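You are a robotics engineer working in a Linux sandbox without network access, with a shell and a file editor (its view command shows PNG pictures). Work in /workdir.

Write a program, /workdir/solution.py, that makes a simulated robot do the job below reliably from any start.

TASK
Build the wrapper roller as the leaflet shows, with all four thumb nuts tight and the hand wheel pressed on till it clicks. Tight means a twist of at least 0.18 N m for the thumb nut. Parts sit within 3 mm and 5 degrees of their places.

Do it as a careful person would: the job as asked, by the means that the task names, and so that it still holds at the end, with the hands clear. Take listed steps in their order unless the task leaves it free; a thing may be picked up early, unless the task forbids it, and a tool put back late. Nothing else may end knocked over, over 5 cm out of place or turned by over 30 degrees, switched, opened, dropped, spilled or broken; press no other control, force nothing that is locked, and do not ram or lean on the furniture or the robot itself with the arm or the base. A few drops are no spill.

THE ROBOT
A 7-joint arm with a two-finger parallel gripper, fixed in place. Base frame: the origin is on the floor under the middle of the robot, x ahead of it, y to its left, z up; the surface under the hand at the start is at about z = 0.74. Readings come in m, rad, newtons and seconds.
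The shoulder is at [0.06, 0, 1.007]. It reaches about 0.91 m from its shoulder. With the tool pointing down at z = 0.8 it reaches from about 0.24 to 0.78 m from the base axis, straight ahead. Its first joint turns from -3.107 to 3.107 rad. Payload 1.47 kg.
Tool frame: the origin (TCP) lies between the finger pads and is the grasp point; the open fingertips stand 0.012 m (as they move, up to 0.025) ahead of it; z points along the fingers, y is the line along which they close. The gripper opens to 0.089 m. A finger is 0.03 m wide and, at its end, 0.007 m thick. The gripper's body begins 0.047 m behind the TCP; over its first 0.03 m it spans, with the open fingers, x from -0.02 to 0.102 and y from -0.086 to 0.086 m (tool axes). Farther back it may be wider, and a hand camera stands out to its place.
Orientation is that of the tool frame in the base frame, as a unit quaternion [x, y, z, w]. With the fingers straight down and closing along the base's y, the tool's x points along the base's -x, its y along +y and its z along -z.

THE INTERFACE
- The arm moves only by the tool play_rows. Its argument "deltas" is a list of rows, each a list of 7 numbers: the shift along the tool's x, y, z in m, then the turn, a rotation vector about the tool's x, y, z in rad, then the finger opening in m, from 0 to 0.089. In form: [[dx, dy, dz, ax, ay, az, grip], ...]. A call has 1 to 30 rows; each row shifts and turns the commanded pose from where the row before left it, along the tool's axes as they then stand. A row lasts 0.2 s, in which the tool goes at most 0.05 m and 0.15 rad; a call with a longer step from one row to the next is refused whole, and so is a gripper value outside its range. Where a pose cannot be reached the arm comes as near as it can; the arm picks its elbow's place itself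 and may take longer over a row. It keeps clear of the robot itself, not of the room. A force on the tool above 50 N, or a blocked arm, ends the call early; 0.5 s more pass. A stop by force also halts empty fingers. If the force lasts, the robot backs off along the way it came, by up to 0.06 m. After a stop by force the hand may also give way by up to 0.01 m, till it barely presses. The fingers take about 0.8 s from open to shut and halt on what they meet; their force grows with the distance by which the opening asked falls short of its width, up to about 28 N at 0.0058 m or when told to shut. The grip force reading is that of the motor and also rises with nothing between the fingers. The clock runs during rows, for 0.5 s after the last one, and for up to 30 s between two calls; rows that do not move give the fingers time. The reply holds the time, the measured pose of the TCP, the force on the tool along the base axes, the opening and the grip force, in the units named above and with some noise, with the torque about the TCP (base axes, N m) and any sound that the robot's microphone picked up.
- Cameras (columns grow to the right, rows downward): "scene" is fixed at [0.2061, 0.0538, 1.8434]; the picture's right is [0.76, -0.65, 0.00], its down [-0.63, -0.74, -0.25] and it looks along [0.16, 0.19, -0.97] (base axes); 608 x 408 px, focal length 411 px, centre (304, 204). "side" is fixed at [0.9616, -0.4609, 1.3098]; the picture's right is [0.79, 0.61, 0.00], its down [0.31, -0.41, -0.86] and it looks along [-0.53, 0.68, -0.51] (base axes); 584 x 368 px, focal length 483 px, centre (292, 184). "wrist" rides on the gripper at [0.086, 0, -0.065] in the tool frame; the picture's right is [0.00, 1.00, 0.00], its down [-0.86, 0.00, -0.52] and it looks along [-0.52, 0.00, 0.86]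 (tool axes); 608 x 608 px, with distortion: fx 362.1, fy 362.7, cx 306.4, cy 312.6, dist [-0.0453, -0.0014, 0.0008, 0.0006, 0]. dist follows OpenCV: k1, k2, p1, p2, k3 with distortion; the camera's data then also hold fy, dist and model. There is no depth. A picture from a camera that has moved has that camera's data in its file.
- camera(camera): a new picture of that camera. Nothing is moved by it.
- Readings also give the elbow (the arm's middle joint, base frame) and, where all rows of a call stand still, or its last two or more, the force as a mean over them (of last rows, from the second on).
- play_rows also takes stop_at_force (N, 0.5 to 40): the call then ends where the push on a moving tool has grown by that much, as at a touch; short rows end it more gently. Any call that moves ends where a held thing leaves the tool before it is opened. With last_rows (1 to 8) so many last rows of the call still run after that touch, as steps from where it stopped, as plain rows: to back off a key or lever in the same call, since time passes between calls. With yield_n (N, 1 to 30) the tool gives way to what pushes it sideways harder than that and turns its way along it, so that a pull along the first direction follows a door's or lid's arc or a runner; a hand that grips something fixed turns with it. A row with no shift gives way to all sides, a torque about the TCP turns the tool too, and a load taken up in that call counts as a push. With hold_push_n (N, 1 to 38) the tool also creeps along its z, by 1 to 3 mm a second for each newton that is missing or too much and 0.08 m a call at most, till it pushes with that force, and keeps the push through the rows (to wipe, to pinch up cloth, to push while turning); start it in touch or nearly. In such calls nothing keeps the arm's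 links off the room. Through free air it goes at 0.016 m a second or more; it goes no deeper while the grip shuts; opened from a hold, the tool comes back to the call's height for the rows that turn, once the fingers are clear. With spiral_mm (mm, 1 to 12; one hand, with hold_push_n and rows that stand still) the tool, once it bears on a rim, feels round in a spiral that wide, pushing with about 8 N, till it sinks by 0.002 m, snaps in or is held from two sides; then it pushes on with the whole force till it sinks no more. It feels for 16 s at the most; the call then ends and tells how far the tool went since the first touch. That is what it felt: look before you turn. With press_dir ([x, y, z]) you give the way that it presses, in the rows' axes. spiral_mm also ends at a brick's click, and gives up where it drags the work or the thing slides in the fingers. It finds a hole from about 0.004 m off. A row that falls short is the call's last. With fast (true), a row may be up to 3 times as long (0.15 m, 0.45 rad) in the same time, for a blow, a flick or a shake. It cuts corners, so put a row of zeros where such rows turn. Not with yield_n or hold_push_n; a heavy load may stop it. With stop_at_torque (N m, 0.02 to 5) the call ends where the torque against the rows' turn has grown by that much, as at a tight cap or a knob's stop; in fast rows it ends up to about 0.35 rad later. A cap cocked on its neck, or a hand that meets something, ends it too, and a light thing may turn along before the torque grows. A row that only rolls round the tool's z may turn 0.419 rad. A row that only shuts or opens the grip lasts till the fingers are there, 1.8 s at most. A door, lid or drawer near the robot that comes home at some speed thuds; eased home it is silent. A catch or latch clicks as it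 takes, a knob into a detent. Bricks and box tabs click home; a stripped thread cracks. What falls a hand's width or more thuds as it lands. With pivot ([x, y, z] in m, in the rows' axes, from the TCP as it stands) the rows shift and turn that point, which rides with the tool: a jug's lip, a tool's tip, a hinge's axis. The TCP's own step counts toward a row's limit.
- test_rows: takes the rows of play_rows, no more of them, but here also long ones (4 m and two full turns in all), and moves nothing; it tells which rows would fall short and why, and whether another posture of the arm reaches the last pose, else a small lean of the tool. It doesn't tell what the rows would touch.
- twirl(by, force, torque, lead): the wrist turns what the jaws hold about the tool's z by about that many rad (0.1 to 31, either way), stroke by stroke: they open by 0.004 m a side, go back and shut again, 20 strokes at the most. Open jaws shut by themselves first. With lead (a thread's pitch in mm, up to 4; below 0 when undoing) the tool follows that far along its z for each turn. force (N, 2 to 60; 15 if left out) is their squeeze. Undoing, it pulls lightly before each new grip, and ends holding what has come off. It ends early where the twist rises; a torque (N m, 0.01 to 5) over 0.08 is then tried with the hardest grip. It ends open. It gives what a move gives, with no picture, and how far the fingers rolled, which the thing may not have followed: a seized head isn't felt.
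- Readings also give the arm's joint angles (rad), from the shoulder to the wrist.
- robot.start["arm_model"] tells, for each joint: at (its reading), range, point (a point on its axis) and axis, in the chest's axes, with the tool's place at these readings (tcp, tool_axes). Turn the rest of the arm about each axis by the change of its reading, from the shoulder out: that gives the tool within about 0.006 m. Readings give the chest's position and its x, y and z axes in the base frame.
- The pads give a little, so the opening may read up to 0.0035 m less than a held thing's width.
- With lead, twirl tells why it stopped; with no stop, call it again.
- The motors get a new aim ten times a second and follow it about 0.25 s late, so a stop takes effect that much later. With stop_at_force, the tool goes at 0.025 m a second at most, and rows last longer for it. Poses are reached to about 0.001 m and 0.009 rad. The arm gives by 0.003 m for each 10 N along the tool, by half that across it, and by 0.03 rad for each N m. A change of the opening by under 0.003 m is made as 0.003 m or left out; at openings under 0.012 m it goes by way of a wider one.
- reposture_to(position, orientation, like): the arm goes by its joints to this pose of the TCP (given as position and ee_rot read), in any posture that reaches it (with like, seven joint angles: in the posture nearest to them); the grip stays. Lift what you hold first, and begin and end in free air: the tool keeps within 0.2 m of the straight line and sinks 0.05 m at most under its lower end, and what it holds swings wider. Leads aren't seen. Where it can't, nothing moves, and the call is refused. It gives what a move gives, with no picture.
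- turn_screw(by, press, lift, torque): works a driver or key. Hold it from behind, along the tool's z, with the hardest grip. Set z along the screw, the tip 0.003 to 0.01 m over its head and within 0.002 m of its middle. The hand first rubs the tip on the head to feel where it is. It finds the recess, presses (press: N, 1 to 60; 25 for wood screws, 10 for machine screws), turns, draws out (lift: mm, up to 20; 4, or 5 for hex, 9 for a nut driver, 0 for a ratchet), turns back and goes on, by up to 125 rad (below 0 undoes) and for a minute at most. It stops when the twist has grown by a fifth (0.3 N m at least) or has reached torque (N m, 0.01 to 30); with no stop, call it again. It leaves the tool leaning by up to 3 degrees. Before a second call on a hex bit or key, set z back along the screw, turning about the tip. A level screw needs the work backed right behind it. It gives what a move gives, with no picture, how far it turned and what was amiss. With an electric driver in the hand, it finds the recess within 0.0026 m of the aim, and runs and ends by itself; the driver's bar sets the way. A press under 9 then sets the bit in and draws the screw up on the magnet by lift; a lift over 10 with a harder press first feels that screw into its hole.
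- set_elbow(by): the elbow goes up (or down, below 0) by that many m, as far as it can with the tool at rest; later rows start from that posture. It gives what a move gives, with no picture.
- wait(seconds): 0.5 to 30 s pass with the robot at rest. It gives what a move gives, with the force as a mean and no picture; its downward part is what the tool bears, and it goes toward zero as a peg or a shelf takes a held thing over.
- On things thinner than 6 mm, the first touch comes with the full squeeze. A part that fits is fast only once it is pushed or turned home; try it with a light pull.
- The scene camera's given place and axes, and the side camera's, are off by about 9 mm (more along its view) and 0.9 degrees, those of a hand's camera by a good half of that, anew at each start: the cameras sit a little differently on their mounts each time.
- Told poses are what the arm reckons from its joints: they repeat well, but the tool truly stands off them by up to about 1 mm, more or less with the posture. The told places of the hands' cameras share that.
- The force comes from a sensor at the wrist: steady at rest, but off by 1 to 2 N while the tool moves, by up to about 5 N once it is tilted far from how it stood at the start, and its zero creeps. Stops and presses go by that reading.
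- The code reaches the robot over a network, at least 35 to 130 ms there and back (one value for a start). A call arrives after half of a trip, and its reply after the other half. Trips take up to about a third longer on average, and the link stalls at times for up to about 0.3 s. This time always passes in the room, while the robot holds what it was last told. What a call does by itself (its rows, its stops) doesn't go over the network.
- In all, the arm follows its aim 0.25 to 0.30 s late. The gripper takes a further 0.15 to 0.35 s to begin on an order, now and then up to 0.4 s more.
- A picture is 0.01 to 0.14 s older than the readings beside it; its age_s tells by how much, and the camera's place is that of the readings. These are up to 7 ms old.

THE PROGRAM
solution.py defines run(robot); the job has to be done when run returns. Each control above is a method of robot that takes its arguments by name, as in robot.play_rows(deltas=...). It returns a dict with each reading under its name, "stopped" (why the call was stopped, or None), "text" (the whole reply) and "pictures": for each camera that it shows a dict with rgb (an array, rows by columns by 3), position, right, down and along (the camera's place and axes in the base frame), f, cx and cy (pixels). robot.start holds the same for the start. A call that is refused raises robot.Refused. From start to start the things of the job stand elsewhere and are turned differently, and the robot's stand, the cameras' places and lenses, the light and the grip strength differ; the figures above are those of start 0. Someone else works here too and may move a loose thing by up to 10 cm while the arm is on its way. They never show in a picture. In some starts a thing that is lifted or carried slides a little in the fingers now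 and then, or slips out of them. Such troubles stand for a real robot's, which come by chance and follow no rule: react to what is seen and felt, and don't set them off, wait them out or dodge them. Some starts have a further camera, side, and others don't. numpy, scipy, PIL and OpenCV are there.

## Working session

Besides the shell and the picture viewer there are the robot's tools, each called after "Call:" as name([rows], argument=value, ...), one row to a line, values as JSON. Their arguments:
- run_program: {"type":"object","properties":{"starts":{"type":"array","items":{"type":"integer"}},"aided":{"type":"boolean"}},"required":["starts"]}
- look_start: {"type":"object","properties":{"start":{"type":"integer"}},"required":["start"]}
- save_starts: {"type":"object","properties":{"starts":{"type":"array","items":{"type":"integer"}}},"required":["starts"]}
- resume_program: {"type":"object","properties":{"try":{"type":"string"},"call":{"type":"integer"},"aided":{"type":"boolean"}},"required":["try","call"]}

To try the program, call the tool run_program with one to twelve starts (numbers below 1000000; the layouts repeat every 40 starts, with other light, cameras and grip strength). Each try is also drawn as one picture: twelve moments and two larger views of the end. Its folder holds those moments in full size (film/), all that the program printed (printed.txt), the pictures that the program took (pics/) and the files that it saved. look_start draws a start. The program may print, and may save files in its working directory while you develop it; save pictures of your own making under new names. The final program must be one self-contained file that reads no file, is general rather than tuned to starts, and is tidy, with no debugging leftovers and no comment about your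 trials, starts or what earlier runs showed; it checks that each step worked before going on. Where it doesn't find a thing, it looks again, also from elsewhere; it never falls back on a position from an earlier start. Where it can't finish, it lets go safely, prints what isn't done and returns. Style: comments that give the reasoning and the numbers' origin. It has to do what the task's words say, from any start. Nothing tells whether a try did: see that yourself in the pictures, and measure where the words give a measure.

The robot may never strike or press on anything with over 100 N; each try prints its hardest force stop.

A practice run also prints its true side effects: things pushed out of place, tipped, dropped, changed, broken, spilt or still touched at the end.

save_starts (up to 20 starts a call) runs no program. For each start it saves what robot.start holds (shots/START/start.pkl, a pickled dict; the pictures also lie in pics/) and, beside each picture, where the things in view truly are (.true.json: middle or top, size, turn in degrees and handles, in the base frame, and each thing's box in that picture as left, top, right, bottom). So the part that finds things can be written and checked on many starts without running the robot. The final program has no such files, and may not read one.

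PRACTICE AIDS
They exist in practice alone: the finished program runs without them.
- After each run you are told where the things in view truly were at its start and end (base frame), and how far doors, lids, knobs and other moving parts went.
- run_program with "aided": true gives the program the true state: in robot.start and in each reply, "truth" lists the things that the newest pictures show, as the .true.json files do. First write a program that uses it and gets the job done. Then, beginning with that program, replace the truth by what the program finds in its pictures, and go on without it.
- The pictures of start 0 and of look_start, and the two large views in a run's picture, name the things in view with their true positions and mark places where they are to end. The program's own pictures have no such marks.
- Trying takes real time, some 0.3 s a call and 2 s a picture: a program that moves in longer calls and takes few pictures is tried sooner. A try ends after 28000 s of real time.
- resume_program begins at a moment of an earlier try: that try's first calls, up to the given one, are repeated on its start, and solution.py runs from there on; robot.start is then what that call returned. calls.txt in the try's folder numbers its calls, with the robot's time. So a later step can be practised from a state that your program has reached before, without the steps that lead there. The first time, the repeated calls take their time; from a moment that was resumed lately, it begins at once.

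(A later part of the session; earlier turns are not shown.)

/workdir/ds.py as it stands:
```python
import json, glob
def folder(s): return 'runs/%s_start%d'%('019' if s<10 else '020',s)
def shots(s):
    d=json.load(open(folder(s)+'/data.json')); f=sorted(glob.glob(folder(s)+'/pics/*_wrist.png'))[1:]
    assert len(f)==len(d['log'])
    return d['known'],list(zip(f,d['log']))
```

```bash
cd /workdir; cat src/25_kinds.py
```

```text
# --------------------------------------------------------------------------
# The parts. Sizes were measured in pictures and by the fingers' opening.
# --------------------------------------------------------------------------

TABLE = 740.0
BOTH = (-1, 1)
GROOVE = 5.2


def frame_shape():
    """Origin on the table between the towers, x to the hand wheel's end."""
    prisms = [box(-131.1, 111.1, -54.1, 71.3, 0, 14)]
    for x in (-85, 85):
        prisms.append(box(x - 7, x + 7, -12.5, 12.5, 14, 40))
        for s in BOTH:
            prisms += [box(x - 7, x + 7, 12.5 * s, 40 * s, 14, 118), rod(x, 28 * s, 3, 118, 138, corners=12)]
    for s in BOTH:
        prisms += [rod(45 * s, 52.6, 3, 14, 34, corners=12), rod(-120, 14 * s, 3, 14, 34, corners=12)]
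    return Shape(prisms, step=2.5)


def bearing_shape(height, shafts):
    """Only the grooves for the shafts, at heights 0 or `height`, tell its top from its bottom."""
    prisms = [box(-7.45, 7.45, -11.9, 11.9, 0, height)]
    prisms += [box(7.45 * s, 10.3 * s, -15.8, 15.8, 0, height) for s in BOTH]
    marks = []
    for z, s in itertools.product(shafts, BOTH):
        rim = mark([(10.3 * s, *p) for p in np.tile(circle(0, z, GROOVE, 32), (2, 1))[:33]], [s, 0, 0])
        marks += [rim[abs(rim[:, :2, 2].mean(1) - height / 2) < height / 2],
                  mark([(x, GROOVE * s, z) for x in (-10.3, 10.3)], UP if z else -UP)]
    return Shape(prisms, marks, 1.0, [rod(0, z, GROOVE, -11, 11, 'x') for z in shafts], painted=3)


def roller_shape(shaft_end):
    """Origin on the axis, in the middle of the barrel."""
    return Shape([rod(0, 0, 14.5, -105, -97, 'x', 24), rod(0, 0, 14.7, -73, 73, 'x', 32),
                  rod(0, 0, 4.2, -97, shaft_end, 'x')], step=2.0)


def guard_shape():
    """Origin between the sleeves; the hollow side faces x."""
    sleeves = [rod(0, 14 * s, 8.9, 0, 24) for s in BOTH]
    return Shape([box(9.3, 20.3, -22.8, 22.8, 0, 99)] + sleeves, [hole(0, 14 * s, 4.3, 24) for s in BOTH])


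def yoke_shape():
    prisms = [box(-6.5, 6.5, -11, 11, 8, 19.6), box(-6.8, 6.8, -28, 28, 0, 8)]
    prisms += [rod(0, 28 * s, 8.9, 0, 8) for s in BOTH]
    return Shape(prisms, [hole(0, 28 * s, 3.5, 8) for s in BOTH], 1.0, painted=4)


def nut_shape():
    return Shape([rod(0, 0, 12.9, 6.4, 17.5, corners=24), rod(0, 0, 6.9, 0, 6.4)], [hole(0, 0, 3.1, 18)], 1.0)


def feed_table_shape():
    prisms = [box(-66, 66, -25.7, 25.7, 55, 58), box(-35.5, 35.5, -15.4, 15.4, 0, 4.6)]
    for s in BOTH:
        prisms += [box(63.3 * s, 66 * s, -25.7, 25.7, 58, 74),
                   rod(45 * s, 0, 11.8, 0, 24), rod(45 * s, 0, 7.9, 24, 55)]
    return Shape(prisms, step=2.0)


def wheel_shape():
    """Origin in the middle of the disc; the handle points along x."""
    return Shape([rod(0, 0, 28, -9.5, 9.5, 'x', 32), rod(0, 17, 5.7, 9.5, 37, 'x')], [hole(0, 0, 6.9, -9.5, 'x', -1)])


def leaflet_shape():
    """An easel, 420 x 320 mm, that leans back by 30 degrees; its panels' grid shows it."""
    slope, facing = np.array([0, 0.5, 0.866]), np.array([0, -0.866, 0.5])
    lines = [[(-201, v), (201, v)] for v in (14, 101, 188)] + [[(u, 101), (u, 220)] for u in (-40, 121)]
    lines += [[(u, 14), (u, 220)] for u in (-201, -120, 41, 201)]
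    marks = [mark([v * slope + [u, 0, 0] for u, v in line], facing) for line in lines]

    def sheet(u0, u1, v0, v1, proud):
        front = [v * slope[1:] + proud * facing[1:] for v in (v1, v0)]
        return Prism([v * slope[1:] - 2 * facing[1:] for v in (v0, v1)] + front, u0, u1, 'x')

    return Shape([sheet(47, 174, 18, 83, 0.1), sheet(-210, 210, 4, 320, 0)], marks, 4.0)


def cradle_shape():
    """A roller's half of the wooden cradle, in the roller's axes."""
    chocks = [box(39 * a, 51 * a, 14 * b, 25 * b, -15, -4) for a in BOTH for b in BOTH]
    return Shape([box(-54, 54, -30, 30, -21, -15)] + chocks)


def rest_shape():
    """The block that the hand wheel stands in, in the wheel's axes."""
    walls = [box(10.5 * s, 30 * s, -35, 35, -32, -14) for s in BOTH]
    return Shape(walls + [box(-10.5, 10.5, 25 * s, 35 * s, -32, -14) for s in BOTH])


class Hold:
    """A way to hold a part: `tool` is the tool's pose in the part's axes,
    `point` the place in the tool's axes where the pads close on it."""

    def __init__(self, tool, point, width, cost):
        self.tool, self.point, self.width, self.cost = tool, point, width, cost


def holds(point, heading, width, bite, ahead=0.0, cost=0.0, leans=(0, 6, 12, 20, 28, 36, 45)):
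    """The pads close on `point` from two sides `width` apart, and their tips reach
    `bite` beyond it. The point sits `ahead` of their middle, toward the camera."""
    grip = np.array([ahead, 0, tip_length(width) - bite])
    return [Hold(downward(point, np.radians(heading), np.radians(lean)) @ pose(*-grip), grip, width,
                 cost + 0.12 * abs(lean)) for lean in sorted({s * lean for lean in leans for s in BOTH})]


def pinch(points):
    """The hold with fingertips at z = 0 that close along y on these points, if it is a sound one."""
    sides = points[0, 1], points[-1, 1]
    width = sides[1] - sides[0]
    # The pads are 30 mm wide and about 22 mm long.
    touches = [points[(abs(points[:, 1] - y) < 0.8) & (points[:, 2] > -22)] for y in sides]
    bite = min(np.minimum(15 - abs(Q[:, 0]), -Q[:, 2]).max(initial=0) for Q in touches)
    if bite < 4 or not 5 < width < 76 or points[:, 2].min() < -60:
        return None
    one, other = (Q.mean(0) for Q in touches)
    tcp = np.array([0, np.mean(sides), -tip_length(width)])
    return Hold(pose(*tcp), (one + other) / 2 - tcp, width, 12 - min(bite, 10) + norm((one - other)[::2]))


def pinches(shape, up):
    """Holds for a part that lies anyhow, worked out from its shape: the pads close
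    along one of its axes that lies about level, deep and near its centre of mass."""
    found, offsets = [], np.linspace(-1, 1, 11) * min(shape.radius / 2, 25)
    for across in [axis for axis in np.vstack([np.eye(3), -np.eye(3)]) if abs(axis @ up) < 0.45]:
        x, skin = np.cross(up, across) / norm(np.cross(up, across)), shape.skin[np.argsort(shape.skin @ across)]
        for lean in steps(-60, 60, 7.5):
            axes = rigid(np.c_[x, across, np.cross(x, across)], shape.centre) @ spin([0, np.radians(lean), 0])
            local = apply(inv(axes), skin)
            for aside, tips in itertools.product(offsets, offsets):
                P = local - [aside, 0, tips]
                P = P[(abs(P[:, 0]) < 16) & (P[:, 2] < 0.5)]
                # A finger fits into a gap of 25 mm, so what it parts can be held on its own.
                pieces = np.split(P, 1 + np.flatnonzero(np.diff(P[:, 1]) > 25)) if len(P) else []
                for hold in filter(None, map(pinch, pieces)):
                    hold.tool = axes @ pose(aside, 0, tips) @ hold.tool
                    hold.cost += 0.15 * norm(apply(hold.tool, hold.point) - shape.centre) + 0.06 * abs(lean)
                    found.append(hold)
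    return sorted(found, key=lambda h: h.cost)


def turns(axis, step):
    """Turns about an axis, every `step` degrees, after which a part serves just as well."""
    return [spin(np.radians(d) * np.array(axis)) for d in range(0, 360, step)]


ONE_WAY, BOTH_WAYS = turns(UP, 360), turns(UP, 180)


def lying(shape, up):
    """The shape's pose on a level top, with its own direction `up` upward."""
    axis = np.cross(up, UP) + [0, 1e-9, 0]
    T = spin(axis / norm(axis) * np.arccos(up[2] / norm(up)))
    return shifted(T, -apply(T, shape.corners)[:, 2].min() * UP)


class Kind:
    """`stance` is the shape's pose over the table as it is laid out; `stances` are
    those in which it can lie on the bare table, the handiest first. It goes to its
    seat in a straight line from `entry`, given in the frame's axes. It is let go
    `early` mm before the seat, or up to `slack` more where the hand is stopped."""

    def __init__(self, name, count, colour, shape, holds=(), entry=None, alike=ONE_WAY, ups=(UP,),
                 stand=None, height=0, early=0, slack=2.5):
        self.name, self.count, self.colour, self.shape = name, count, colour, shape
        self.holds, self.entry = sorted(holds, key=lambda h: h.cost), np.array(entry, float)
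        self.alike, self.stand, self.stance = alike, stand, pose(z=height)
        self.early, self.slack = early, slack
        self.stances = [lying(shape, up) for up in ups]
        # The turn about the vertical after which it looks the same.
        self.period = 2 * np.pi / sum(S[2, 2] > 0.9999 for S in alike)


def bearing(name, colour, height, shafts, tips, ahead, entry, slack):
    """Held across the flanges, as deep as the pads go: their tips are `tips` over its foot.
    So it is let go in the slot before the hand meets the posts or the roller below, and
    slides the rest. A leaning tool takes it higher up; across the ends it is only moved."""
    bite = (height - tips) / 2
    ways = (holds([0, 0, tips + bite], 90, 20.8, bite, ahead) + holds([0, 0, height - 3], 90, 20.8, 7, ahead, 4)
            + holds([0, 0, height - 3], 0, 31.6, 7, cost=6))
    alike, ups = BOTH_WAYS, [UP, (1, 0, 0), (0, 1, 0), -UP]
    if len(shafts) == 2:
        alike, ups = alike + [spin([np.pi, 0, 0], height / 2 * UP) @ S for S in alike], ups[:3]
    return Kind(name + ' bearing', 2, colour, bearing_shape(height, shafts), ways, entry * UP, alike, ups,
                early=8, slack=slack)


def roller(name, colour, shaft_end, entry):
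    ways = [h for x in (0, -30, 30) for heading in (0, 180)
            for h in holds([x, 0, 0], heading, 29.6, 9, cost=abs(x) / 5, leans=(0, 6, 12, 20))]
    return Kind(name + ' roller', 1, colour, roller_shape(shaft_end), ways, entry * UP,
                turns([1, 0, 0], 4), stand=cradle_shape(), height=21, slack=5)


FRAME = Kind('frame', 1, 'red', frame_shape())
PLATE = FRAME.shape.prisms[0]
LEAFLET = Kind('leaflet', 1, 'red', leaflet_shape())
# Each entry starts 6 mm clear of the posts, studs, pins or gears that the part meets.
# The brass bearing sits so deep that the palm, which is off centre, must pass between the studs.
BRASS = bearing('brass', 'yellow', 18, [18], tips=4, ahead=4, entry=84, slack=17)
# The others must get past the top of the roller below, 13.7 mm over their seat, where a flange can catch.
WHITE = bearing('white', 'white', 31, [0, 31], tips=9, ahead=0, entry=66, slack=3.5)
BLACK = bearing('black', 'black', 28, [0], tips=8, ahead=0, entry=35, slack=3.5)
DRIVE = roller('drive', 'blue', 120, 71)
UPPER = roller('upper', 'yellow', 98, 40)
GUARD = Kind('gear guard', 1, 'teal', guard_shape(),
             [h for heading in (0, 180) for h in holds([10, 0, 87], heading, 46, 10)]
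             + [h for heading in (90, 270) for h in holds([14.8, 0, 87], heading, 11, 10, cost=4)], 95 * UP,
             ups=[UP, (-1, 0, 0), (1, 0, -0.25), (0, 1, 0), (0, -1, 0), -UP])
YOKE = Kind('yoke', 2, 'grey', yoke_shape(),
            holds([0, 0, 12], 90, 14, 8) + holds([0, 0, 17], 90, 14, 7, cost=4) + holds([0, 0, 16], 0, 22, 6, cost=6),
            26 * UP, BOTH_WAYS, [UP, (1, 0, -0.1), -UP])
NUT = Kind('thumb nut', 4, 'black', nut_shape(), holds([0, 0, 13], 0, 26, 6), 12 * UP,
           turns(UP, 15), [UP, (1, 0, 0), (1, 0, 1), -UP])
FEED = Kind('feed table', 1, 'grey', feed_table_shape(),
            holds([0, 0, 56.5], 0, 52, 5.5) + holds([30, 0, 56.5], 0, 52, 5.5, cost=3)
            + holds([64.6, 0, 72], 90, 2.7, 6, cost=6) + holds([64.6, 0, 72], 270, 2.7, 6, cost=6),
            26 * UP, BOTH_WAYS, [UP, (0, 1, 0.18), (1, 0, 0.16), -UP])
WHEEL = Kind('hand wheel', 1, 'black', wheel_shape(),
             [h for heading in (0, 180) for x in (4, 8) for h in holds([x, 0, 0], heading, 55.6, 8, cost=x / 4)],
             [26, 0, 0], turns([1, 0, 0], 10), [(1, 0, 0), UP, (-1, 0, 0.7)], rest_shape(), 32.3)
PARTS = [DRIVE, UPPER, FEED, GUARD, WHEEL, YOKE, BRASS, WHITE, BLACK, NUT]

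# The leaflet's steps, with each seat in the frame's axes. A nut's seat is
# where its thread begins; 6 turns of 1 mm bring it down onto the yoke.
TOWERS = (-85, 85)
NUT_DOWN = 126.0
STEPS = ([(BRASS, pose(x, 0, 40)) for x in TOWERS] + [(DRIVE, pose(z=57))]
         + [(WHITE, pose(x, 0, 58)) for x in TOWERS] + [(UPPER, pose(z=88))]
         + [(BLACK, pose(x, 0, 89)) for x in TOWERS] + [(GUARD, pose(-120, 0, 14))]
         + [(YOKE, pose(x, 0, 118)) for x in TOWERS]
         + [(NUT, pose(x, 28 * s, NUT_DOWN + 6)) for x in TOWERS for s in BOTH]
         + [(FEED, pose(0, 52.6, 14)), (WHEEL, pose(112, 0, 57))])


class Thing:
    """Something in the room. `seat` is its pose in the frame once it is built in."""

    def __init__(self, kind, T):
        self.kind, self.shape, self.pose = kind, kind.shape, T
        self.seat = self.stand = None
        self.unsure = self.tight = False
        self.relays = 0

    def middle(self):
        return apply(self.pose, self.shape.middle)

    def skin(self):
        return apply(self.pose, self.shape.skin)

    def upright(self):
        """Whether its usual holds serve. The round parts, which come on stands, may slope by 60 degrees."""
        return max((self.pose @ turn)[2, 2] for turn in self.kind.alike) > (0.5 if self.kind.stand else 0.97)

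    def overlaps(self, other):
        if norm(self.middle() - other.middle()) > self.shape.radius + other.shape.radius:
            return False
        return np.mean(other.shape.holds(apply(inv(other.pose), self.skin()))) > 0.05
```

```bash
cd /workdir; cat src/48_scout.py; cat t16.py; cat rv.py
```

```text
# --------------------------------------------------------------------------
# Looking round
# --------------------------------------------------------------------------

# The pads fix a held part across the fingers; along them it can slide and swing.
IN_HAND = np.array([4, 0.4, 4, 0.005, 0.15, 0.008])
AS_TAKEN = np.array([0.7, 0.3, 0.7, 0.005, 0.02, 0.008])
# The arm's own error of about 1 mm shows as a shift of the frame.
FRAME_SPREAD = np.array([2, 2, 0.7, 1e-4, 1e-4, 0.01])
IN_PLACE = 2.7          # mm; 3 are allowed


def camera_pose(picture):
    axes = Rotation.from_matrix(np.c_[picture['right'], picture['down'], picture['along']])
    return rigid(axes.as_matrix(), 1e3 * np.array(picture['position']))


class Scout:
    """Moves the wrist camera about and keeps track of where everything is."""

    def __init__(self, robot):
        self.robot, self.arm = robot, Arm(robot)
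        self.sight = Sight(inv(self.arm.pose) @ camera_pose(robot.start['pictures']['wrist']))
        self.planner = Planner(self.sight)
        self.frame = self.view = None
        self.held = None        # the plan whose part is in the hand
        self.lost_at = None     # where a part has gone missing
        self.shams = []         # where a near look found no part after all

    def go(self, goal):
        load = self.held and self.held.follow(self.arm.aim)
        self.arm.travel(self.planner.route(self.arm.aim, goal, self.arm.opening, load), goal)

    def set_fingers(self, opening):
        """Rises first, till the empty fingers have room to move."""
        if opening != self.arm.grip:
            around = self.planner.obstacles()
            tools = (within_reach(shifted(self.arm.aim, z * UP)) for z in range(15, 200, 15))
            if around.room(self.arm.aim, SWEEP) < 8:
                self.arm.move(next((tool for tool in tools if around.room(tool, SWEEP) > 8), self.arm.aim))
            self.arm.fingers(opening)

    def look(self, tool=None):
        if tool is not None:
            self.go(tool)
        self.arm.rest()
        picture = self.robot.camera(camera='wrist')['pictures']['wrist']
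        self.view = View(picture, camera_pose(picture) @ inv(self.sight.told_mount), self.arm.opening)
        if self.held:
            self.held.follow(self.view.tool)
        return self.view

    def ring(self, radius, azimuths, tilt):
        """Views from 400 mm over the table, along a circle round the robot."""
        views = []
        for azimuth in azimuths:
            tool = downward([0, 0, 0], azimuth + np.pi, np.radians(tilt))
            eye = apply(pose(*SHOULDER[:2], TABLE + 400, azimuth), [radius, 0, 0])
            views.append(self.look(shifted(tool, eye - apply(tool, self.sight.mount[:3, 3]))))
        return views

    def overview(self, offset):
        """An inner ring over the whole table, an outer one round the red frame."""
        views = self.ring(420, np.radians(offset + np.arange(100, -71, -34)), -22)
        centre = self.frame.middle() if self.frame else self.sight.middle_of('red', views)
        return views + self.ring(600, azimuth_of(centre) + np.radians(offset + np.arange(-42, 55, 24)), -26)

    def views_of(self, target, distance, headings, tilts=(0, -10, 10, -20, 20, -30, -40)):
        """A view from each heading, from farther off where there is no room."""
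        eyes = [next((tool for more in (0, 35, 70, 110) for tool in self.planner.eyes(target, distance + more, tilts, [heading])),
                     None) for heading in headings]
        return [self.look(tool) for tool in eyes if tool is not None]

    def loose(self, kinds=PARTS):
        return [t for t in self.sight.things if t.kind in kinds and t.seat is None]

    def lacking(self, kind):
        return kind.count - sum(t.kind is kind for t in self.sight.things)

    def survey(self):
        """Finds the frame, learns from it how the camera really sits, then finds the parts."""
        sight, views = self.sight, []
        self.set_fingers(WIDEST)
        self.arm.unwind()
        for offset in (0, -15):
            views += self.overview(offset)
            self.frame = sight.find_frame(views)
            if self.frame:
                break
        else:
            raise Unfinished('the frame was not found')
        self.frame.seat = pose()
        sight.things.append(self.frame)
        sight.things += sight.find(LEAFLET, views, 1.15 * self.frame.middle(), 300, colour=0.08)[:1]
        sight.fit(self.frame, views + self.views_of(self.frame.pose[:3, 3] + 60 * UP, 240, (300, 240, 180, 120, 60)),
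                  LEVEL, WIDE_SEARCH[1:], calibrate=True)
        for again in (False, True):
            if again and any(map(self.lacking, PARTS)):
                views += self.overview(-15)
            for kind in filter(self.lacking, PARTS):
                for thing in sight.find(kind, views, 0.9 * self.frame.middle(), 560)[:self.lacking(kind)]:
                    thing.stand = kind.stand and Thing(Kind('stand', 1, None, kind.stand), thing.pose)
                    sight.things += filter(None, [thing, thing.stand])
        laid_out = np.vstack([t.skin() for t in sight.things if t.kind is not LEAFLET])
        self.planner.patch = patch(laid_out)
        self.planner.strangers = sight.strangers(views, patch(np.vstack([laid_out, [0, 0, 0]])))

    def lose(self, thing):
        self.sight.things.remove(thing)
        self.lost_at = np.r_[thing.middle()[:2], TABLE]

    def take_stock(self, views, centre, reach):
        """Checks the loose parts in view, as a falling one may have knocked
        them. Then looks for all that lack, lying anyhow on the table or the plate."""
        sight, doubtful = self.sight, []
        for thing in self.loose():
            if sum(sight.edges(thing, view)[3].sum() for view in views) > 60:
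                was, middle = thing.pose, thing.middle()
                if sight.best_fit(thing, views, [was], reaches=(4, 3, 2, 2)) < 0.45:
                    thing.pose = was
                    sight.things.remove(thing)
                    doubtful.append(thing)
                thing.unsure |= norm(thing.middle() - middle) > 3
        for kind, floor in itertools.product(PARTS, (0, 14)):
            if self.lacking(kind):
                stances = [shifted(T, floor * UP) for T in kind.stances + [kind.stance] * bool(kind.stand)]
                area = (self.frame.middle(), 150) if floor else (centre, reach)
                found = sight.find(kind, views, *area, stances, least=0.35)
                self.take_in(t for t in found if self.floor_at(t.middle()) == floor)
        self.take_in(doubtful)
        for kind in filter(self.lacking, PARTS):
            self.take_in(sight.find_leaning(kind, views, centre, reach))

    def take_in(self, things):
        """Notes parts that were seen from afar, as many as lack. None counts on the leaflet, among
        the room's other things, far from the work, or where two near looks have found nothing."""
        known, planner = self.sight.things, self.planner
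        others = np.vstack([planner.strangers] + [t.skin() for t in known if t.kind is LEAFLET])
        for thing in things:
            middle = thing.middle()
            likely = ((norm(others - middle, axis=1) > 18).all() and planner.patch.depth(middle[None])[0] > -200
                      and sum(norm(sham - middle) < 15 for sham in self.shams) < 2)
            if likely and self.lacking(thing.kind) and not any(map(thing.overlaps, known)):
                thing.unsure = True
                known.append(thing)

    def floor_at(self, point):
        return 14 * (PLATE.depth(apply(inv(self.frame.pose), [[*point[:2], TABLE + 7]]))[0] > 0)

    def search(self, kind):
        """Looks round the place where a part went missing, then twice over the whole table."""
        self.set_fingers(WIDEST)
        if self.lost_at is not None:
            self.take_stock(self.views_of(self.lost_at, 340, (280, 215, 145, 80)), self.lost_at, 230)
        self.lost_at = None
        for offset in (0, -15):
            if self.lacking(kind):
                self.take_stock(self.overview(offset), 0.9 * self.frame.middle(), 560)
        if not self.loose([kind]):
            raise Unfinished(f'no {kind.name} was found')

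    def examine(self, thing):
        """Near, slanting views settle how a part lies."""
        sight, kind, middle = self.sight, thing.kind, thing.middle()
        self.set_fingers(WIDEST)
        views = self.views_of(middle, 130 + 1.2 * thing.shape.radius, (320, 250, 180, 110, 40), (20, 10, 0, -10, -20, -30))
        starts = [thing.pose]
        for T in [shifted(T, self.floor_at(middle) * UP) for T in kind.stances]:
            starts += sight.candidates(kind, T, views, middle, 20 + thing.shape.radius / 2, 3)
            starts += [pose(*middle[:2], TABLE, yaw) @ pose(*-apply(T, thing.shape.middle)[:2]) @ T
                       for yaw in np.radians(range(0, 360, 30))]
        sight.best_fit(thing, views, starts)
        level, support = thing.pose, sight.support(thing, views)
        if sight.fit_anyhow(thing, views, [level], 120 if support < 0.62 else 0) < support + 0.06:
            thing.pose = level
        # Turned over, a bearing differs only by its grooves, and the wheel by its handle.
        flips = [thing.pose @ spin(np.pi * axis, thing.shape.core) for axis in np.eye(4, 3, -1)]
        if sight.best_fit(thing, views, [T @ turn for T in flips for turn in kind.alike], reaches=()) < 0.48:
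            self.shams.append(middle)
            self.lose(thing)
            raise Setback(f'the {kind.name} was not at its place')
        if not kind.stand:
            # Of the poses that look the same, the one in a listed stance is what the planner knows.
            ups = np.array(kind.stances)[:, 2, :3]
            thing.pose = max((thing.pose @ turn for turn in kind.alike), key=lambda T: (ups @ T[2, :3]).max().round(2))
        thing.unsure = False

    def see_frame(self, views):
        """Brings the frame's pose up to date; if it has been moved, finds it anew."""
        sight, frame = self.sight, self.frame
        level = pose(*frame.pose[:2, 3], TABLE, yaw_of(frame.pose))
        moved = sight.best_fit(frame, views, [level], FRAME_SPREAD) < 0.4
        if moved:
            views = self.views_of(frame.middle(), 330, (260, 180, 100))
            starts = [T @ spin(turn * UP, frame.shape.middle) for turn in (0, np.pi)
                      for T in sight.candidates(FRAME, FRAME.stance, views, frame.middle(), 160, 2)]
            sight.best_fit(frame, views, [level] + starts, LEVEL, WIDE_SEARCH)
        for thing in sight.things:
            if thing.seat is not None:
                thing.pose = frame.pose @ thing.seat
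        if moved:
            raise Setback('the frame was not at its place')

    def see_load(self, view):
        """Finds how the part sits in the fingers, and returns the support. One view tells
        its distance only to a few mm, so the pose in which it was taken counts unless
        another fits clearly better: the more so, the farther it would have slid."""
        plan, thing = self.held, self.held.thing
        axes, taken = view.tool @ pose(*plan.hold.point), view.tool @ plan.as_taken

        def trial(x, z, swing, spread=IN_HAND, toll=0.15):
            start = axes @ twist([x, 0, z, 0, swing, 0]) @ inv(axes) @ taken
            support = self.sight.best_fit(thing, [view], [start], spread, axes=axes)
            way = norm(apply(thing.pose - taken, thing.shape.corners), axis=1).mean()
            return support - toll - 0.005 * way, (support, thing.pose)

        # It slides mostly the way that its weight pulls.
        down = -view.tool[2, [0, 2]]
        trials = [trial(*d * down, swing) for d in range(-5, 16, 5) for swing in (-0.3, 0, 0.3)]
        trials += [trial(x, z, 0) for x in (-5, 5) for z in (0, 6)] + [trial(0, 0, 0, AS_TAKEN, 0)]
        support, thing.pose = best(trials)[1]
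        plan.in_hand = inv(view.tool) @ thing.pose
        return support

    def inspect(self, thing):
        """Looks at a part that was let go at its seat, from where most of it shows.
        Returns how far it is out of place, or None if it is not to be seen."""
        sight = self.sight

        def in_view(tool):
            view = copy.copy(self.view)
            view.tool, view.fingers = tool, finger_shape(WIDEST)
            return sight.edges(thing, view)[3].sum()

        self.set_fingers(WIDEST)
        eyes = [tool for distance in (150, 220) for tool in self.planner.eyes(
            thing.middle(), distance + thing.shape.radius, (-20, 0, 15), range(40, 321, 20))]
        eyes.sort(key=in_view, reverse=True)
        out = thing.kind.entry / norm(thing.kind.entry)
        spread, views, offset = np.r_[0.7 + 4 * out, 0.03, 0.03, 0.03], [], None
        while eyes and len(views) < 3:
            # One view leaves the distance open, so in doubt others from elsewhere are added.
            views.append(self.look(eyes[0]))
            eyes = [tool for tool in eyes if tool[:3, 0] @ self.view.tool[:3, 0] < 0.5]
            self.see_frame(views)
            seated, axes = thing.pose, rigid(self.frame.pose[:3, :3], thing.middle())
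            home = sight.best_fit(thing, views, [seated], spread, (4, 3, 2, 2), axes), thing.pose
            starts = [shifted(seated, d * axes[:3, :3] @ out) for d in steps(4, norm(thing.kind.entry), 4)]
            proud = sight.best_fit(thing, views, starts, spread, (4, 3, 2, 2), axes), thing.pose
            support, thing.pose = proud if proud[0] > home[0] + 0.1 else home
            offset = norm(thing.middle() - axes[:3, 3]) if support > 0.33 else None
            if offset is not None and offset < 2:
                break
        if offset is not None and offset < IN_PLACE:
            thing.pose = self.frame.pose @ thing.seat
        return offset
from rv import *
r,S,P,v=world_at('033_start97',18); frame=S.things[0]
print(reach_to_nuts(frame.pose))
side = np.sign((frame.pose[:3, 3] - SHOULDER) @ frame.pose[:3, 1]); inward=-side * frame.pose[:3, 1]
behind = apply(frame.pose, [-5, side * ((side * PLATE.corners[:, 1]).max() + 13), 2.5])
for lean in (10,15,20,25,30,35,40):
    tool = downward(behind, np.arctan2(inward[1], inward[0]), -D(lean)) @ pose(15, 0, -tip_length(HOOK_OPENING))
    print(lean,'%.0f %.0f'%(spare_reach(tool),spare_reach(shifted(tool,25*UP))),blame(P,tool,hand_boxes(HOOK_OPENING)),blame(P,shifted(tool,25*UP),hand_boxes(HOOK_OPENING)))
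r,S,P,v=world_at('033_start86',26); t=next(t for t in S.things if t.kind is BRASS and t.middle()[1]>600); print(t.middle())
for h in BRASS.holds:
    for turn in BRASS.alike:
        tool=t.pose@turn@h.tool; sr=min(map(spare_reach,pick_way(tool)))
        if sr>-15: print(h.width,'%.1f'%h.cost,'reach %.0f'%sr,blame(P,tool,hand_boxes(h.width+GAPE)))
cv2.imwrite('v/a.png',overlay(S,r.at(19)[1],[x for x in S.things if x.kind in(BRASS,LEAFLET)]))
"replay helpers for logged runs"
from dv import *
K={k.name:k for k in PARTS+[FRAME,LEAFLET]}
class Run:
    def __init__(s,folder):
        s.d='/workdir/runs/'+folder; s.st=pickle.load(open(s.d+'/states.pkl','rb')); s.pics=sorted(glob.glob(s.d+'/pics/*_wrist.png'),key=lambda f:int(f.split('/')[-1].split('_')[0]))[1:]
        s.by={x['pic']:x for x in s.st}
    def at(s,n):
        x=s.by[n]; v=View(load(s.pics[n-1]),x['tool'],x['opening']); S=Sight(x['told']); S.mount=x['mount']; held=None
        for name,T,seated,h in x['things']:
            if name=='stand': continue
            t=Thing(K[name],T); t.seat=inv(x['things'][0][1])@T if seated else None; S.things.append(t)
            if h: held=t
        return S,v,held,x
def world_at(run,n):
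    r=Run(run); S,v,h,x=r.at(n); P=Planner(S); P.strangers=[y['strangers'] for y in r.st if y['strangers'] is not None][-1]
    first=next(y for y in r.st if len(y['things'])>10)
    for t in list(S.things):
        if t.kind.stand:
            T=next(T for name,T,_,_ in first['things'] if name==t.kind.name); st=Thing(Kind('stand',1,None,t.kind.stand),T); S.things.append(st)
            t.stand=st if norm(t.pose-T)<5 else None
    P.patch=patch(np.vstack([apply(T,K[name].shape.skin) for name,T,_,_ in first['things'] if name not in('stand','leaflet')]))
    return r,S,P,v
def blame(P,tool,boxes):
    o=[(round(float(Obstacles([t],NO_POINTS,[],[]).room(tool,boxes))),t.kind.name[:7]) for t in P.sight.things]
    return sorted(o+[(round(float(Obstacles([],P.strangers,[],[]).room(tool,boxes))),'strang')])[:2]
```

```bash
cd /workdir; export OMP_NUM_THREADS=1 OPENBLAS_NUM_THREADS=1; python t16.py; cat dv.py; cat src/x_log.py; cat ev.py
```

```text
-32.55142122102143
10 -9 -9 [(-2, 'leaflet'), (7, 'black b')] [(4, 'leaflet'), (15, 'frame')]
15 12 12 [(5, 'leaflet'), (7, 'black b')] [(13, 'leaflet'), (15, 'frame')]
20 32 32 [(-2, 'frame'), (7, 'black b')] [(7, 'frame'), (14, 'brass b')]
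25 50 51 [(-2, 'frame'), (7, 'black b')] [(-2, 'frame'), (6, 'brass b')]
30 66 68 [(-2, 'frame'), (7, 'black b')] [(-2, 'frame'), (7, 'brass b')]
35 80 83 [(-2, 'frame'), (7, 'black b')] [(-2, 'frame'), (6, 'brass b')]
40 -1000 -1000 [(-2, 'frame'), (7, 'black b')] [(-2, 'frame'), (4, 'brass b')]
[405.93630619 666.72173639 749.00616255]
20.8 2.4 reach -10 [(-24, 'leaflet'), (-5, 'black b')]
20.8 2.4 reach -11 [(-24, 'leaflet'), (3, 'black b')]
20.8 3.4 reach -8 [(-28, 'leaflet'), (-11, 'black b')]
20.8 3.4 reach -8 [(-26, 'leaflet'), (0, 'black b')]
20.8 4.3 reach -8 [(-30, 'leaflet'), (-16, 'black b')]
20.8 4.3 reach -8 [(-27, 'leaflet'), (-2, 'black b')]
20.8 5.4 reach -10 [(-37, 'leaflet'), (-21, 'black b')]
20.8 5.4 reach -9 [(-31, 'black b'), (-31, 'black b')]
20.8 6.4 reach -11 [(-23, 'leaflet'), (6, 'brass b')]
20.8 6.4 reach -12 [(-23, 'leaflet'), (6, 'brass b')]
31.6 6.7 reach -0 [(-11, 'leaflet'), (6, 'brass b')]
20.8 7.4 reach -8 [(-25, 'leaflet'), (1, 'black b')]
20.8 7.4 reach -8 [(-24, 'leaflet'), (6, 'brass b')]
31.6 7.4 reach 25 [(-9, 'leaflet'), (6, 'brass b')]
20.8 8.3 reach -7 [(-29, 'leaflet'), (-4, 'black b')]
20.8 8.3 reach -7 [(-25, 'leaflet'), (6, 'brass b')]
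31.6 8.4 reach 57 [(-8, 'leaflet'), (6, 'brass b')]
31.6 9.4 reach 83 [(-8, 'leaflet'), (6, 'brass b')]
20.8 9.4 reach -9 [(-36, 'leaflet'), (-9, 'black b')]
20.8 9.4 reach -9 [(-29, 'leaflet'), (-19, 'black b')]
"dev helpers on the recorded surveys"
import time, json, pickle, glob, sys
exec(''.join(open(f).read() for f in sorted(glob.glob('/workdir/src/[0-9]*.py'))))
from ds import *
from geo import load
from mont import montage
D=np.radians
def told(p): return rigid(Rotation.from_matrix(np.c_[p['right'],p['down'],p['along']]).as_matrix(),1e3*p['position'])
def views(s):
    known,sh=shots(s); V=[]
    for f,l in sh:
        p=load(f); v=View(p,rigid(Rotation.from_quat(l['ee_rot']).as_matrix(),1e3*np.array(l['position'])),1e3*l['opening']); v.tag=l['tag']; v.told=told(p); v.name=f; V.append(v)
    return known,V
def truth(known,name):
    out=[]
    for k in known:
        if name.split()[-1] in k['name'] and name.split()[0] in k['name']:
            c=1e3*np.array(k['centre']); T=pose(c[0],c[1],740,D(k['yaw']))
            T=T@{'frame':pose(10,-8.5),'drive roller':pose(-7.5,0,21),'upper roller':pose(3.5,0,21),'gear guard':pose(-5.7)}.get(name,pose())
            out.append(T)
    return out
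def overlay(S,v,things,size=None,pad=15,r=10):
    im=((v.image[:,:,::-1]/16)**2-8).clip(0,255).astype(np.uint8).copy(); uv=np.vstack([v.pixels(S.edges(t,v)[1]) for t in things]+[np.zeros((0,2))])
    if size and len(uv):
        lo=uv.min(0)-pad; hi=uv.max(0)+pad; c=(lo+hi)/2; sc=size/(hi-lo).max()
        A=np.array([[sc,0,size/2-sc*c[0]],[0,sc,size/2-sc*c[1]]]); im=cv2.warpAffine(im,A,(size,size),flags=cv2.INTER_CUBIC); uv=uv@A[:,:2].T+A[:,2]
    elif size: im=cv2.resize(im,(size,size))
    for p in uv: cv2.circle(im,(int(p[0]*16),int(p[1]*16)),r,(0,255,0),-1,cv2.LINE_AA,4)
    return im
def fmt(T): return '(%.1f %.1f %.1f %.1f)'%(*T[:3,3],np.degrees(yaw_of(T)))
def v6(T): return np.round(np.r_[T[:3,3],np.degrees(rotvec(T))],2)
np.set_printoptions(suppress=True,linewidth=170)


import time as _time, pickle as _pickle, traceback as _tb
_log=open('log.txt','w'); _S=dict(job=None,pic=0,truth=None,n=0,fits=[]); _print=print
def _w(*a):
    j=_S['job']; _print('t%4.0f c%3d'%(j.arm.reply['time'],_S['n']) if j else '',*a,file=_log,flush=True)
def print(*a): _w('PRINT',*a); _print(*a)
def _v(T): return '[%.1f %.1f %.1f | %.1f %.1f %.1f]'%(*T[:3,3],*np.degrees(rotvec(T)))
def _u(t): return '%s(%.0f %.0f %.0f up %.2f %.2f %.2f)'%(t.kind.name[:5],*t.middle(),*t.pose[2,:3])
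def _rel(T):
    j=_S['job']; return inv(j.frame.pose)@T if j.frame else T
def _state(r):
    F=_rel(rigid(np.eye(3)))
    ex=[l.replace('the force on the tool changed by as much as was asked','TOUCH').split('; the commanded')[0] for l in r['text'].split('\n') if not l.startswith(('time','position','ee_rot','wrist_force','mean force','ft_torque','opening','grasp_force','joint','elbow','chest','truth'))]
    return '%s F%s T%s o%.1f q7 %.1f %s'%(np.round(apply(F,1e3*np.array(r['position'])),1).tolist(),np.round(F[:3,:3]@r['wrist_force'],1).tolist(),np.round(F[:3,:3]@r['ft_torque'],2).tolist(),1e3*r['opening'],r['joint angles'][6],' | '.join(ex))
def _wrap(cls,name,before=None,after=None):
    f=getattr(cls,name)
    def g(self,*a,**k):
        c=before(self,*a,**k) if before else None
        r=f(self,*a,**k)
        if after: after(self,r,c,*a,**k)
        return r
    setattr(cls,name,g)
class _Robot:
    def __init__(s,r): s.r=r; s.start=r.start; s.Refused=r.Refused
    def __getattr__(s,n):
        def g(**k):
            r=getattr(s.r,n)(**k); _S['n']+=1
            if n=='camera': _S['pic']+=1; _S['truth']=r.get('truth')
            elif r['stopped'] or 'heard' in r['text'] or n=='twirl': _w('    stop',_state(r))
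            elif n=='wait' and _S.get('tq') is not None: _S['tq'].append(r['ft_torque'][2])
            return r
        return g
def _init(s,r,c,robot): _S['job']=s
_wrap(Job,'__init__',after=_init)
_wrap(Arm,'fingers',after=lambda s,r,c,o:o==0 and _w('    shut',_state(s.reply)))
def _sv(s,r,c):
    _w('survey: frame',_v(s.frame.pose),'mount',_v(inv(s.sight.told_mount)@s.sight.mount),'strangers',len(s.planner.strangers),'lacking',[k.name for k in PARTS if s.lacking(k)],'leaflet',any(t.kind is LEAFLET for t in s.sight.things))
_wrap(Job,'survey',after=_sv)
_states=[]
def _look(s,r,c,*a):
    _states.append(dict(pic=_S['pic'],tool=r.tool,opening=s.arm.opening,mount=s.sight.mount,told=s.sight.told_mount,truth=_S['truth'],call=_S['n'],strangers=s.planner.strangers if _S['pic']<22 else None,
        things=[(t.kind.name,t.pose,t.seat is not None,bool(s.held and s.held.thing is t)) for t in s.sight.things]))
_wrap(Job,'look',after=_look)
_wrap(Sight,'best_fit',after=lambda s,r,c,*a,**k:_S['fits'].append(r))
def _f(n): return ' '.join('%.2f'%x for x in _S['fits'][-n:])
def _true(t,T=None,R=None):
    c=apply(t.pose if T is None else T,t.shape.middle); o=[(norm(1e3*np.array(k['centre'])-c),k) for k in _S['truth'] or [] if t.kind.name.split()[-1] in k['name']]
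    if not o or min(x[0] for x in o)>200: return ''
    k=min(o,key=lambda x:x[0])[1]; return 'true %s'%np.round((_rel(np.eye(4))[:3,:3] if R is None else R)@(1e3*np.array(k['centre'])-c),1).tolist()
_wrap(Job,'see_frame',before=lambda s,v:s.frame.pose,after=lambda s,r,c,v:_w('    frame p%d'%_S['pic'],_v(inv(c)@s.frame.pose),_f(1)))
def _sl(s,r,c,v):
    p=s.held; A=pose(*p.hold.point); _w('    load  p%d'%_S['pic'],_v(inv(A)@p.in_hand@inv(p.as_taken)@A),'%.2f %.2f'%(_S['fits'][-1],r),'o%.1f'%s.arm.opening,_true(p.thing,v.tool@p.as_taken,v.tool[:3,:3].T))
_wrap(Job,'see_load',after=_sl)
_wrap(Job,'take',before=lambda s,p:_w('TAKE',_u(p.thing),'final' if p.frame else 'RELAY','hold w%.0f c%.1f lean %.0f'%(p.hold.width,p.hold.cost,np.degrees(np.arccos(-p.grasp()[2,2].clip(-1,1))))))
_wrap(Job,'grip',before=lambda s,p:_w('    aim   p%d'%_S['pic'],_f(1),_true(p.thing)))
_wrap(Job,'lower',after=lambda s,r,c,*a:_w('    short %.1f'%r))
_wrap(Job,'lose',before=lambda s,t:_w('LOSE',_u(t),'p%d'%_S['pic'],_f(1),_true(t)))
_wrap(Job,'take_stock',before=lambda s,*a:list(s.sight.things),after=lambda s,r,c,*a:_w('STOCK p%d gone'%_S['pic'],[_u(t) for t in c if t not in s.sight.things],'unsure',[_u(t)+_true(t) for t in s.loose() if t.unsure]))
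_wrap(Job,'examine',after=lambda s,r,c,t:_w('EXAMINE p%d'%_S['pic'],_u(t),'%.2f'%max(_S['fits'][-1:]),_true(t)))
_wrap(Job,'inspect',before=lambda s,t:_S['pic'],after=lambda s,r,c,t:_w('INSPECT p%d'%_S['pic'],t.kind.name[:5],'n%d'%(_S['pic']-c),'off',r if r is None else round(r,1),_f(2),_true(t)))
def _t0(s,n): _S['tq']=[]
def _t1(s,r,c,n): _w('    torque',np.round(_S['tq'],2).tolist(),r); _S['tq']=None
_wrap(Job,'is_tight',before=_t0,after=_t1)
for _n in ('draw_frame_in','push_again','set_down'): _wrap(Job,_n,before=lambda s,*a,_n=_n:_w(_n.upper()))
_run=run
def run(robot):
    t0=_time.process_time()
    try: _run(_Robot(robot))
    except Exception: _w(_tb.format_exc()); _print('CRASH',_tb.format_exc()[-300:])
    _w('END cpu %.0f'%(_time.process_time()-t0)); _pickle.dump(_states,open('states.pkl','wb'))
import sys,re,glob
for a in sys.argv[1:]:
  for f in sorted(glob.glob('/workdir/runs/%s*/log.txt'%a),key=lambda f:int(re.search(r'start(\d+)',f).group(1))):
    k=None; n=0; out=[]; last=None; held=False
    for l in open(f):
        m=re.search(r'TAKE (\w+)',l)
        if m: k=m.group(1); n+=1; held=False; last=None
        if 'shut' in l: held=True
        if 'left the tool' in l and held and ' o0.' in l: out.append('DROP %s#%d row%s'%(k,n,re.search(r'row (\d+)',l).group(1)))
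        m=re.search(r'load +p\d+ \[(\S+) (\S+) (\S+) \| \S+ (\S+) \S+\] (\S+) (\S+)',l)
        if m and (float(m.group(1))**2+float(m.group(3))**2>6 or abs(float(m.group(4)))>4) and last is None: last=1; out.append('slide %s#%d x%s z%s r%s (%s %s)'%(k,n,*m.group(1,3,4,5,6)))
        m=re.search(r'PRINT (.*)',l)
        if m and 'slipped' not in l and 'is built' not in l: out.append('%s#%d:'%(k,n)+m.group(1).replace('Setback: ','').replace('the ','')[:34])
        if 'PUSH_AGAIN' in l or 'Traceback' in l: out.append(l.split()[-1])
        m=re.search(r'^t *(\d+) .*END',l)
        if m: out.append('t'+m.group(1))
    print(f.split('/')[-2][4:],'; '.join(out)[:420])
```

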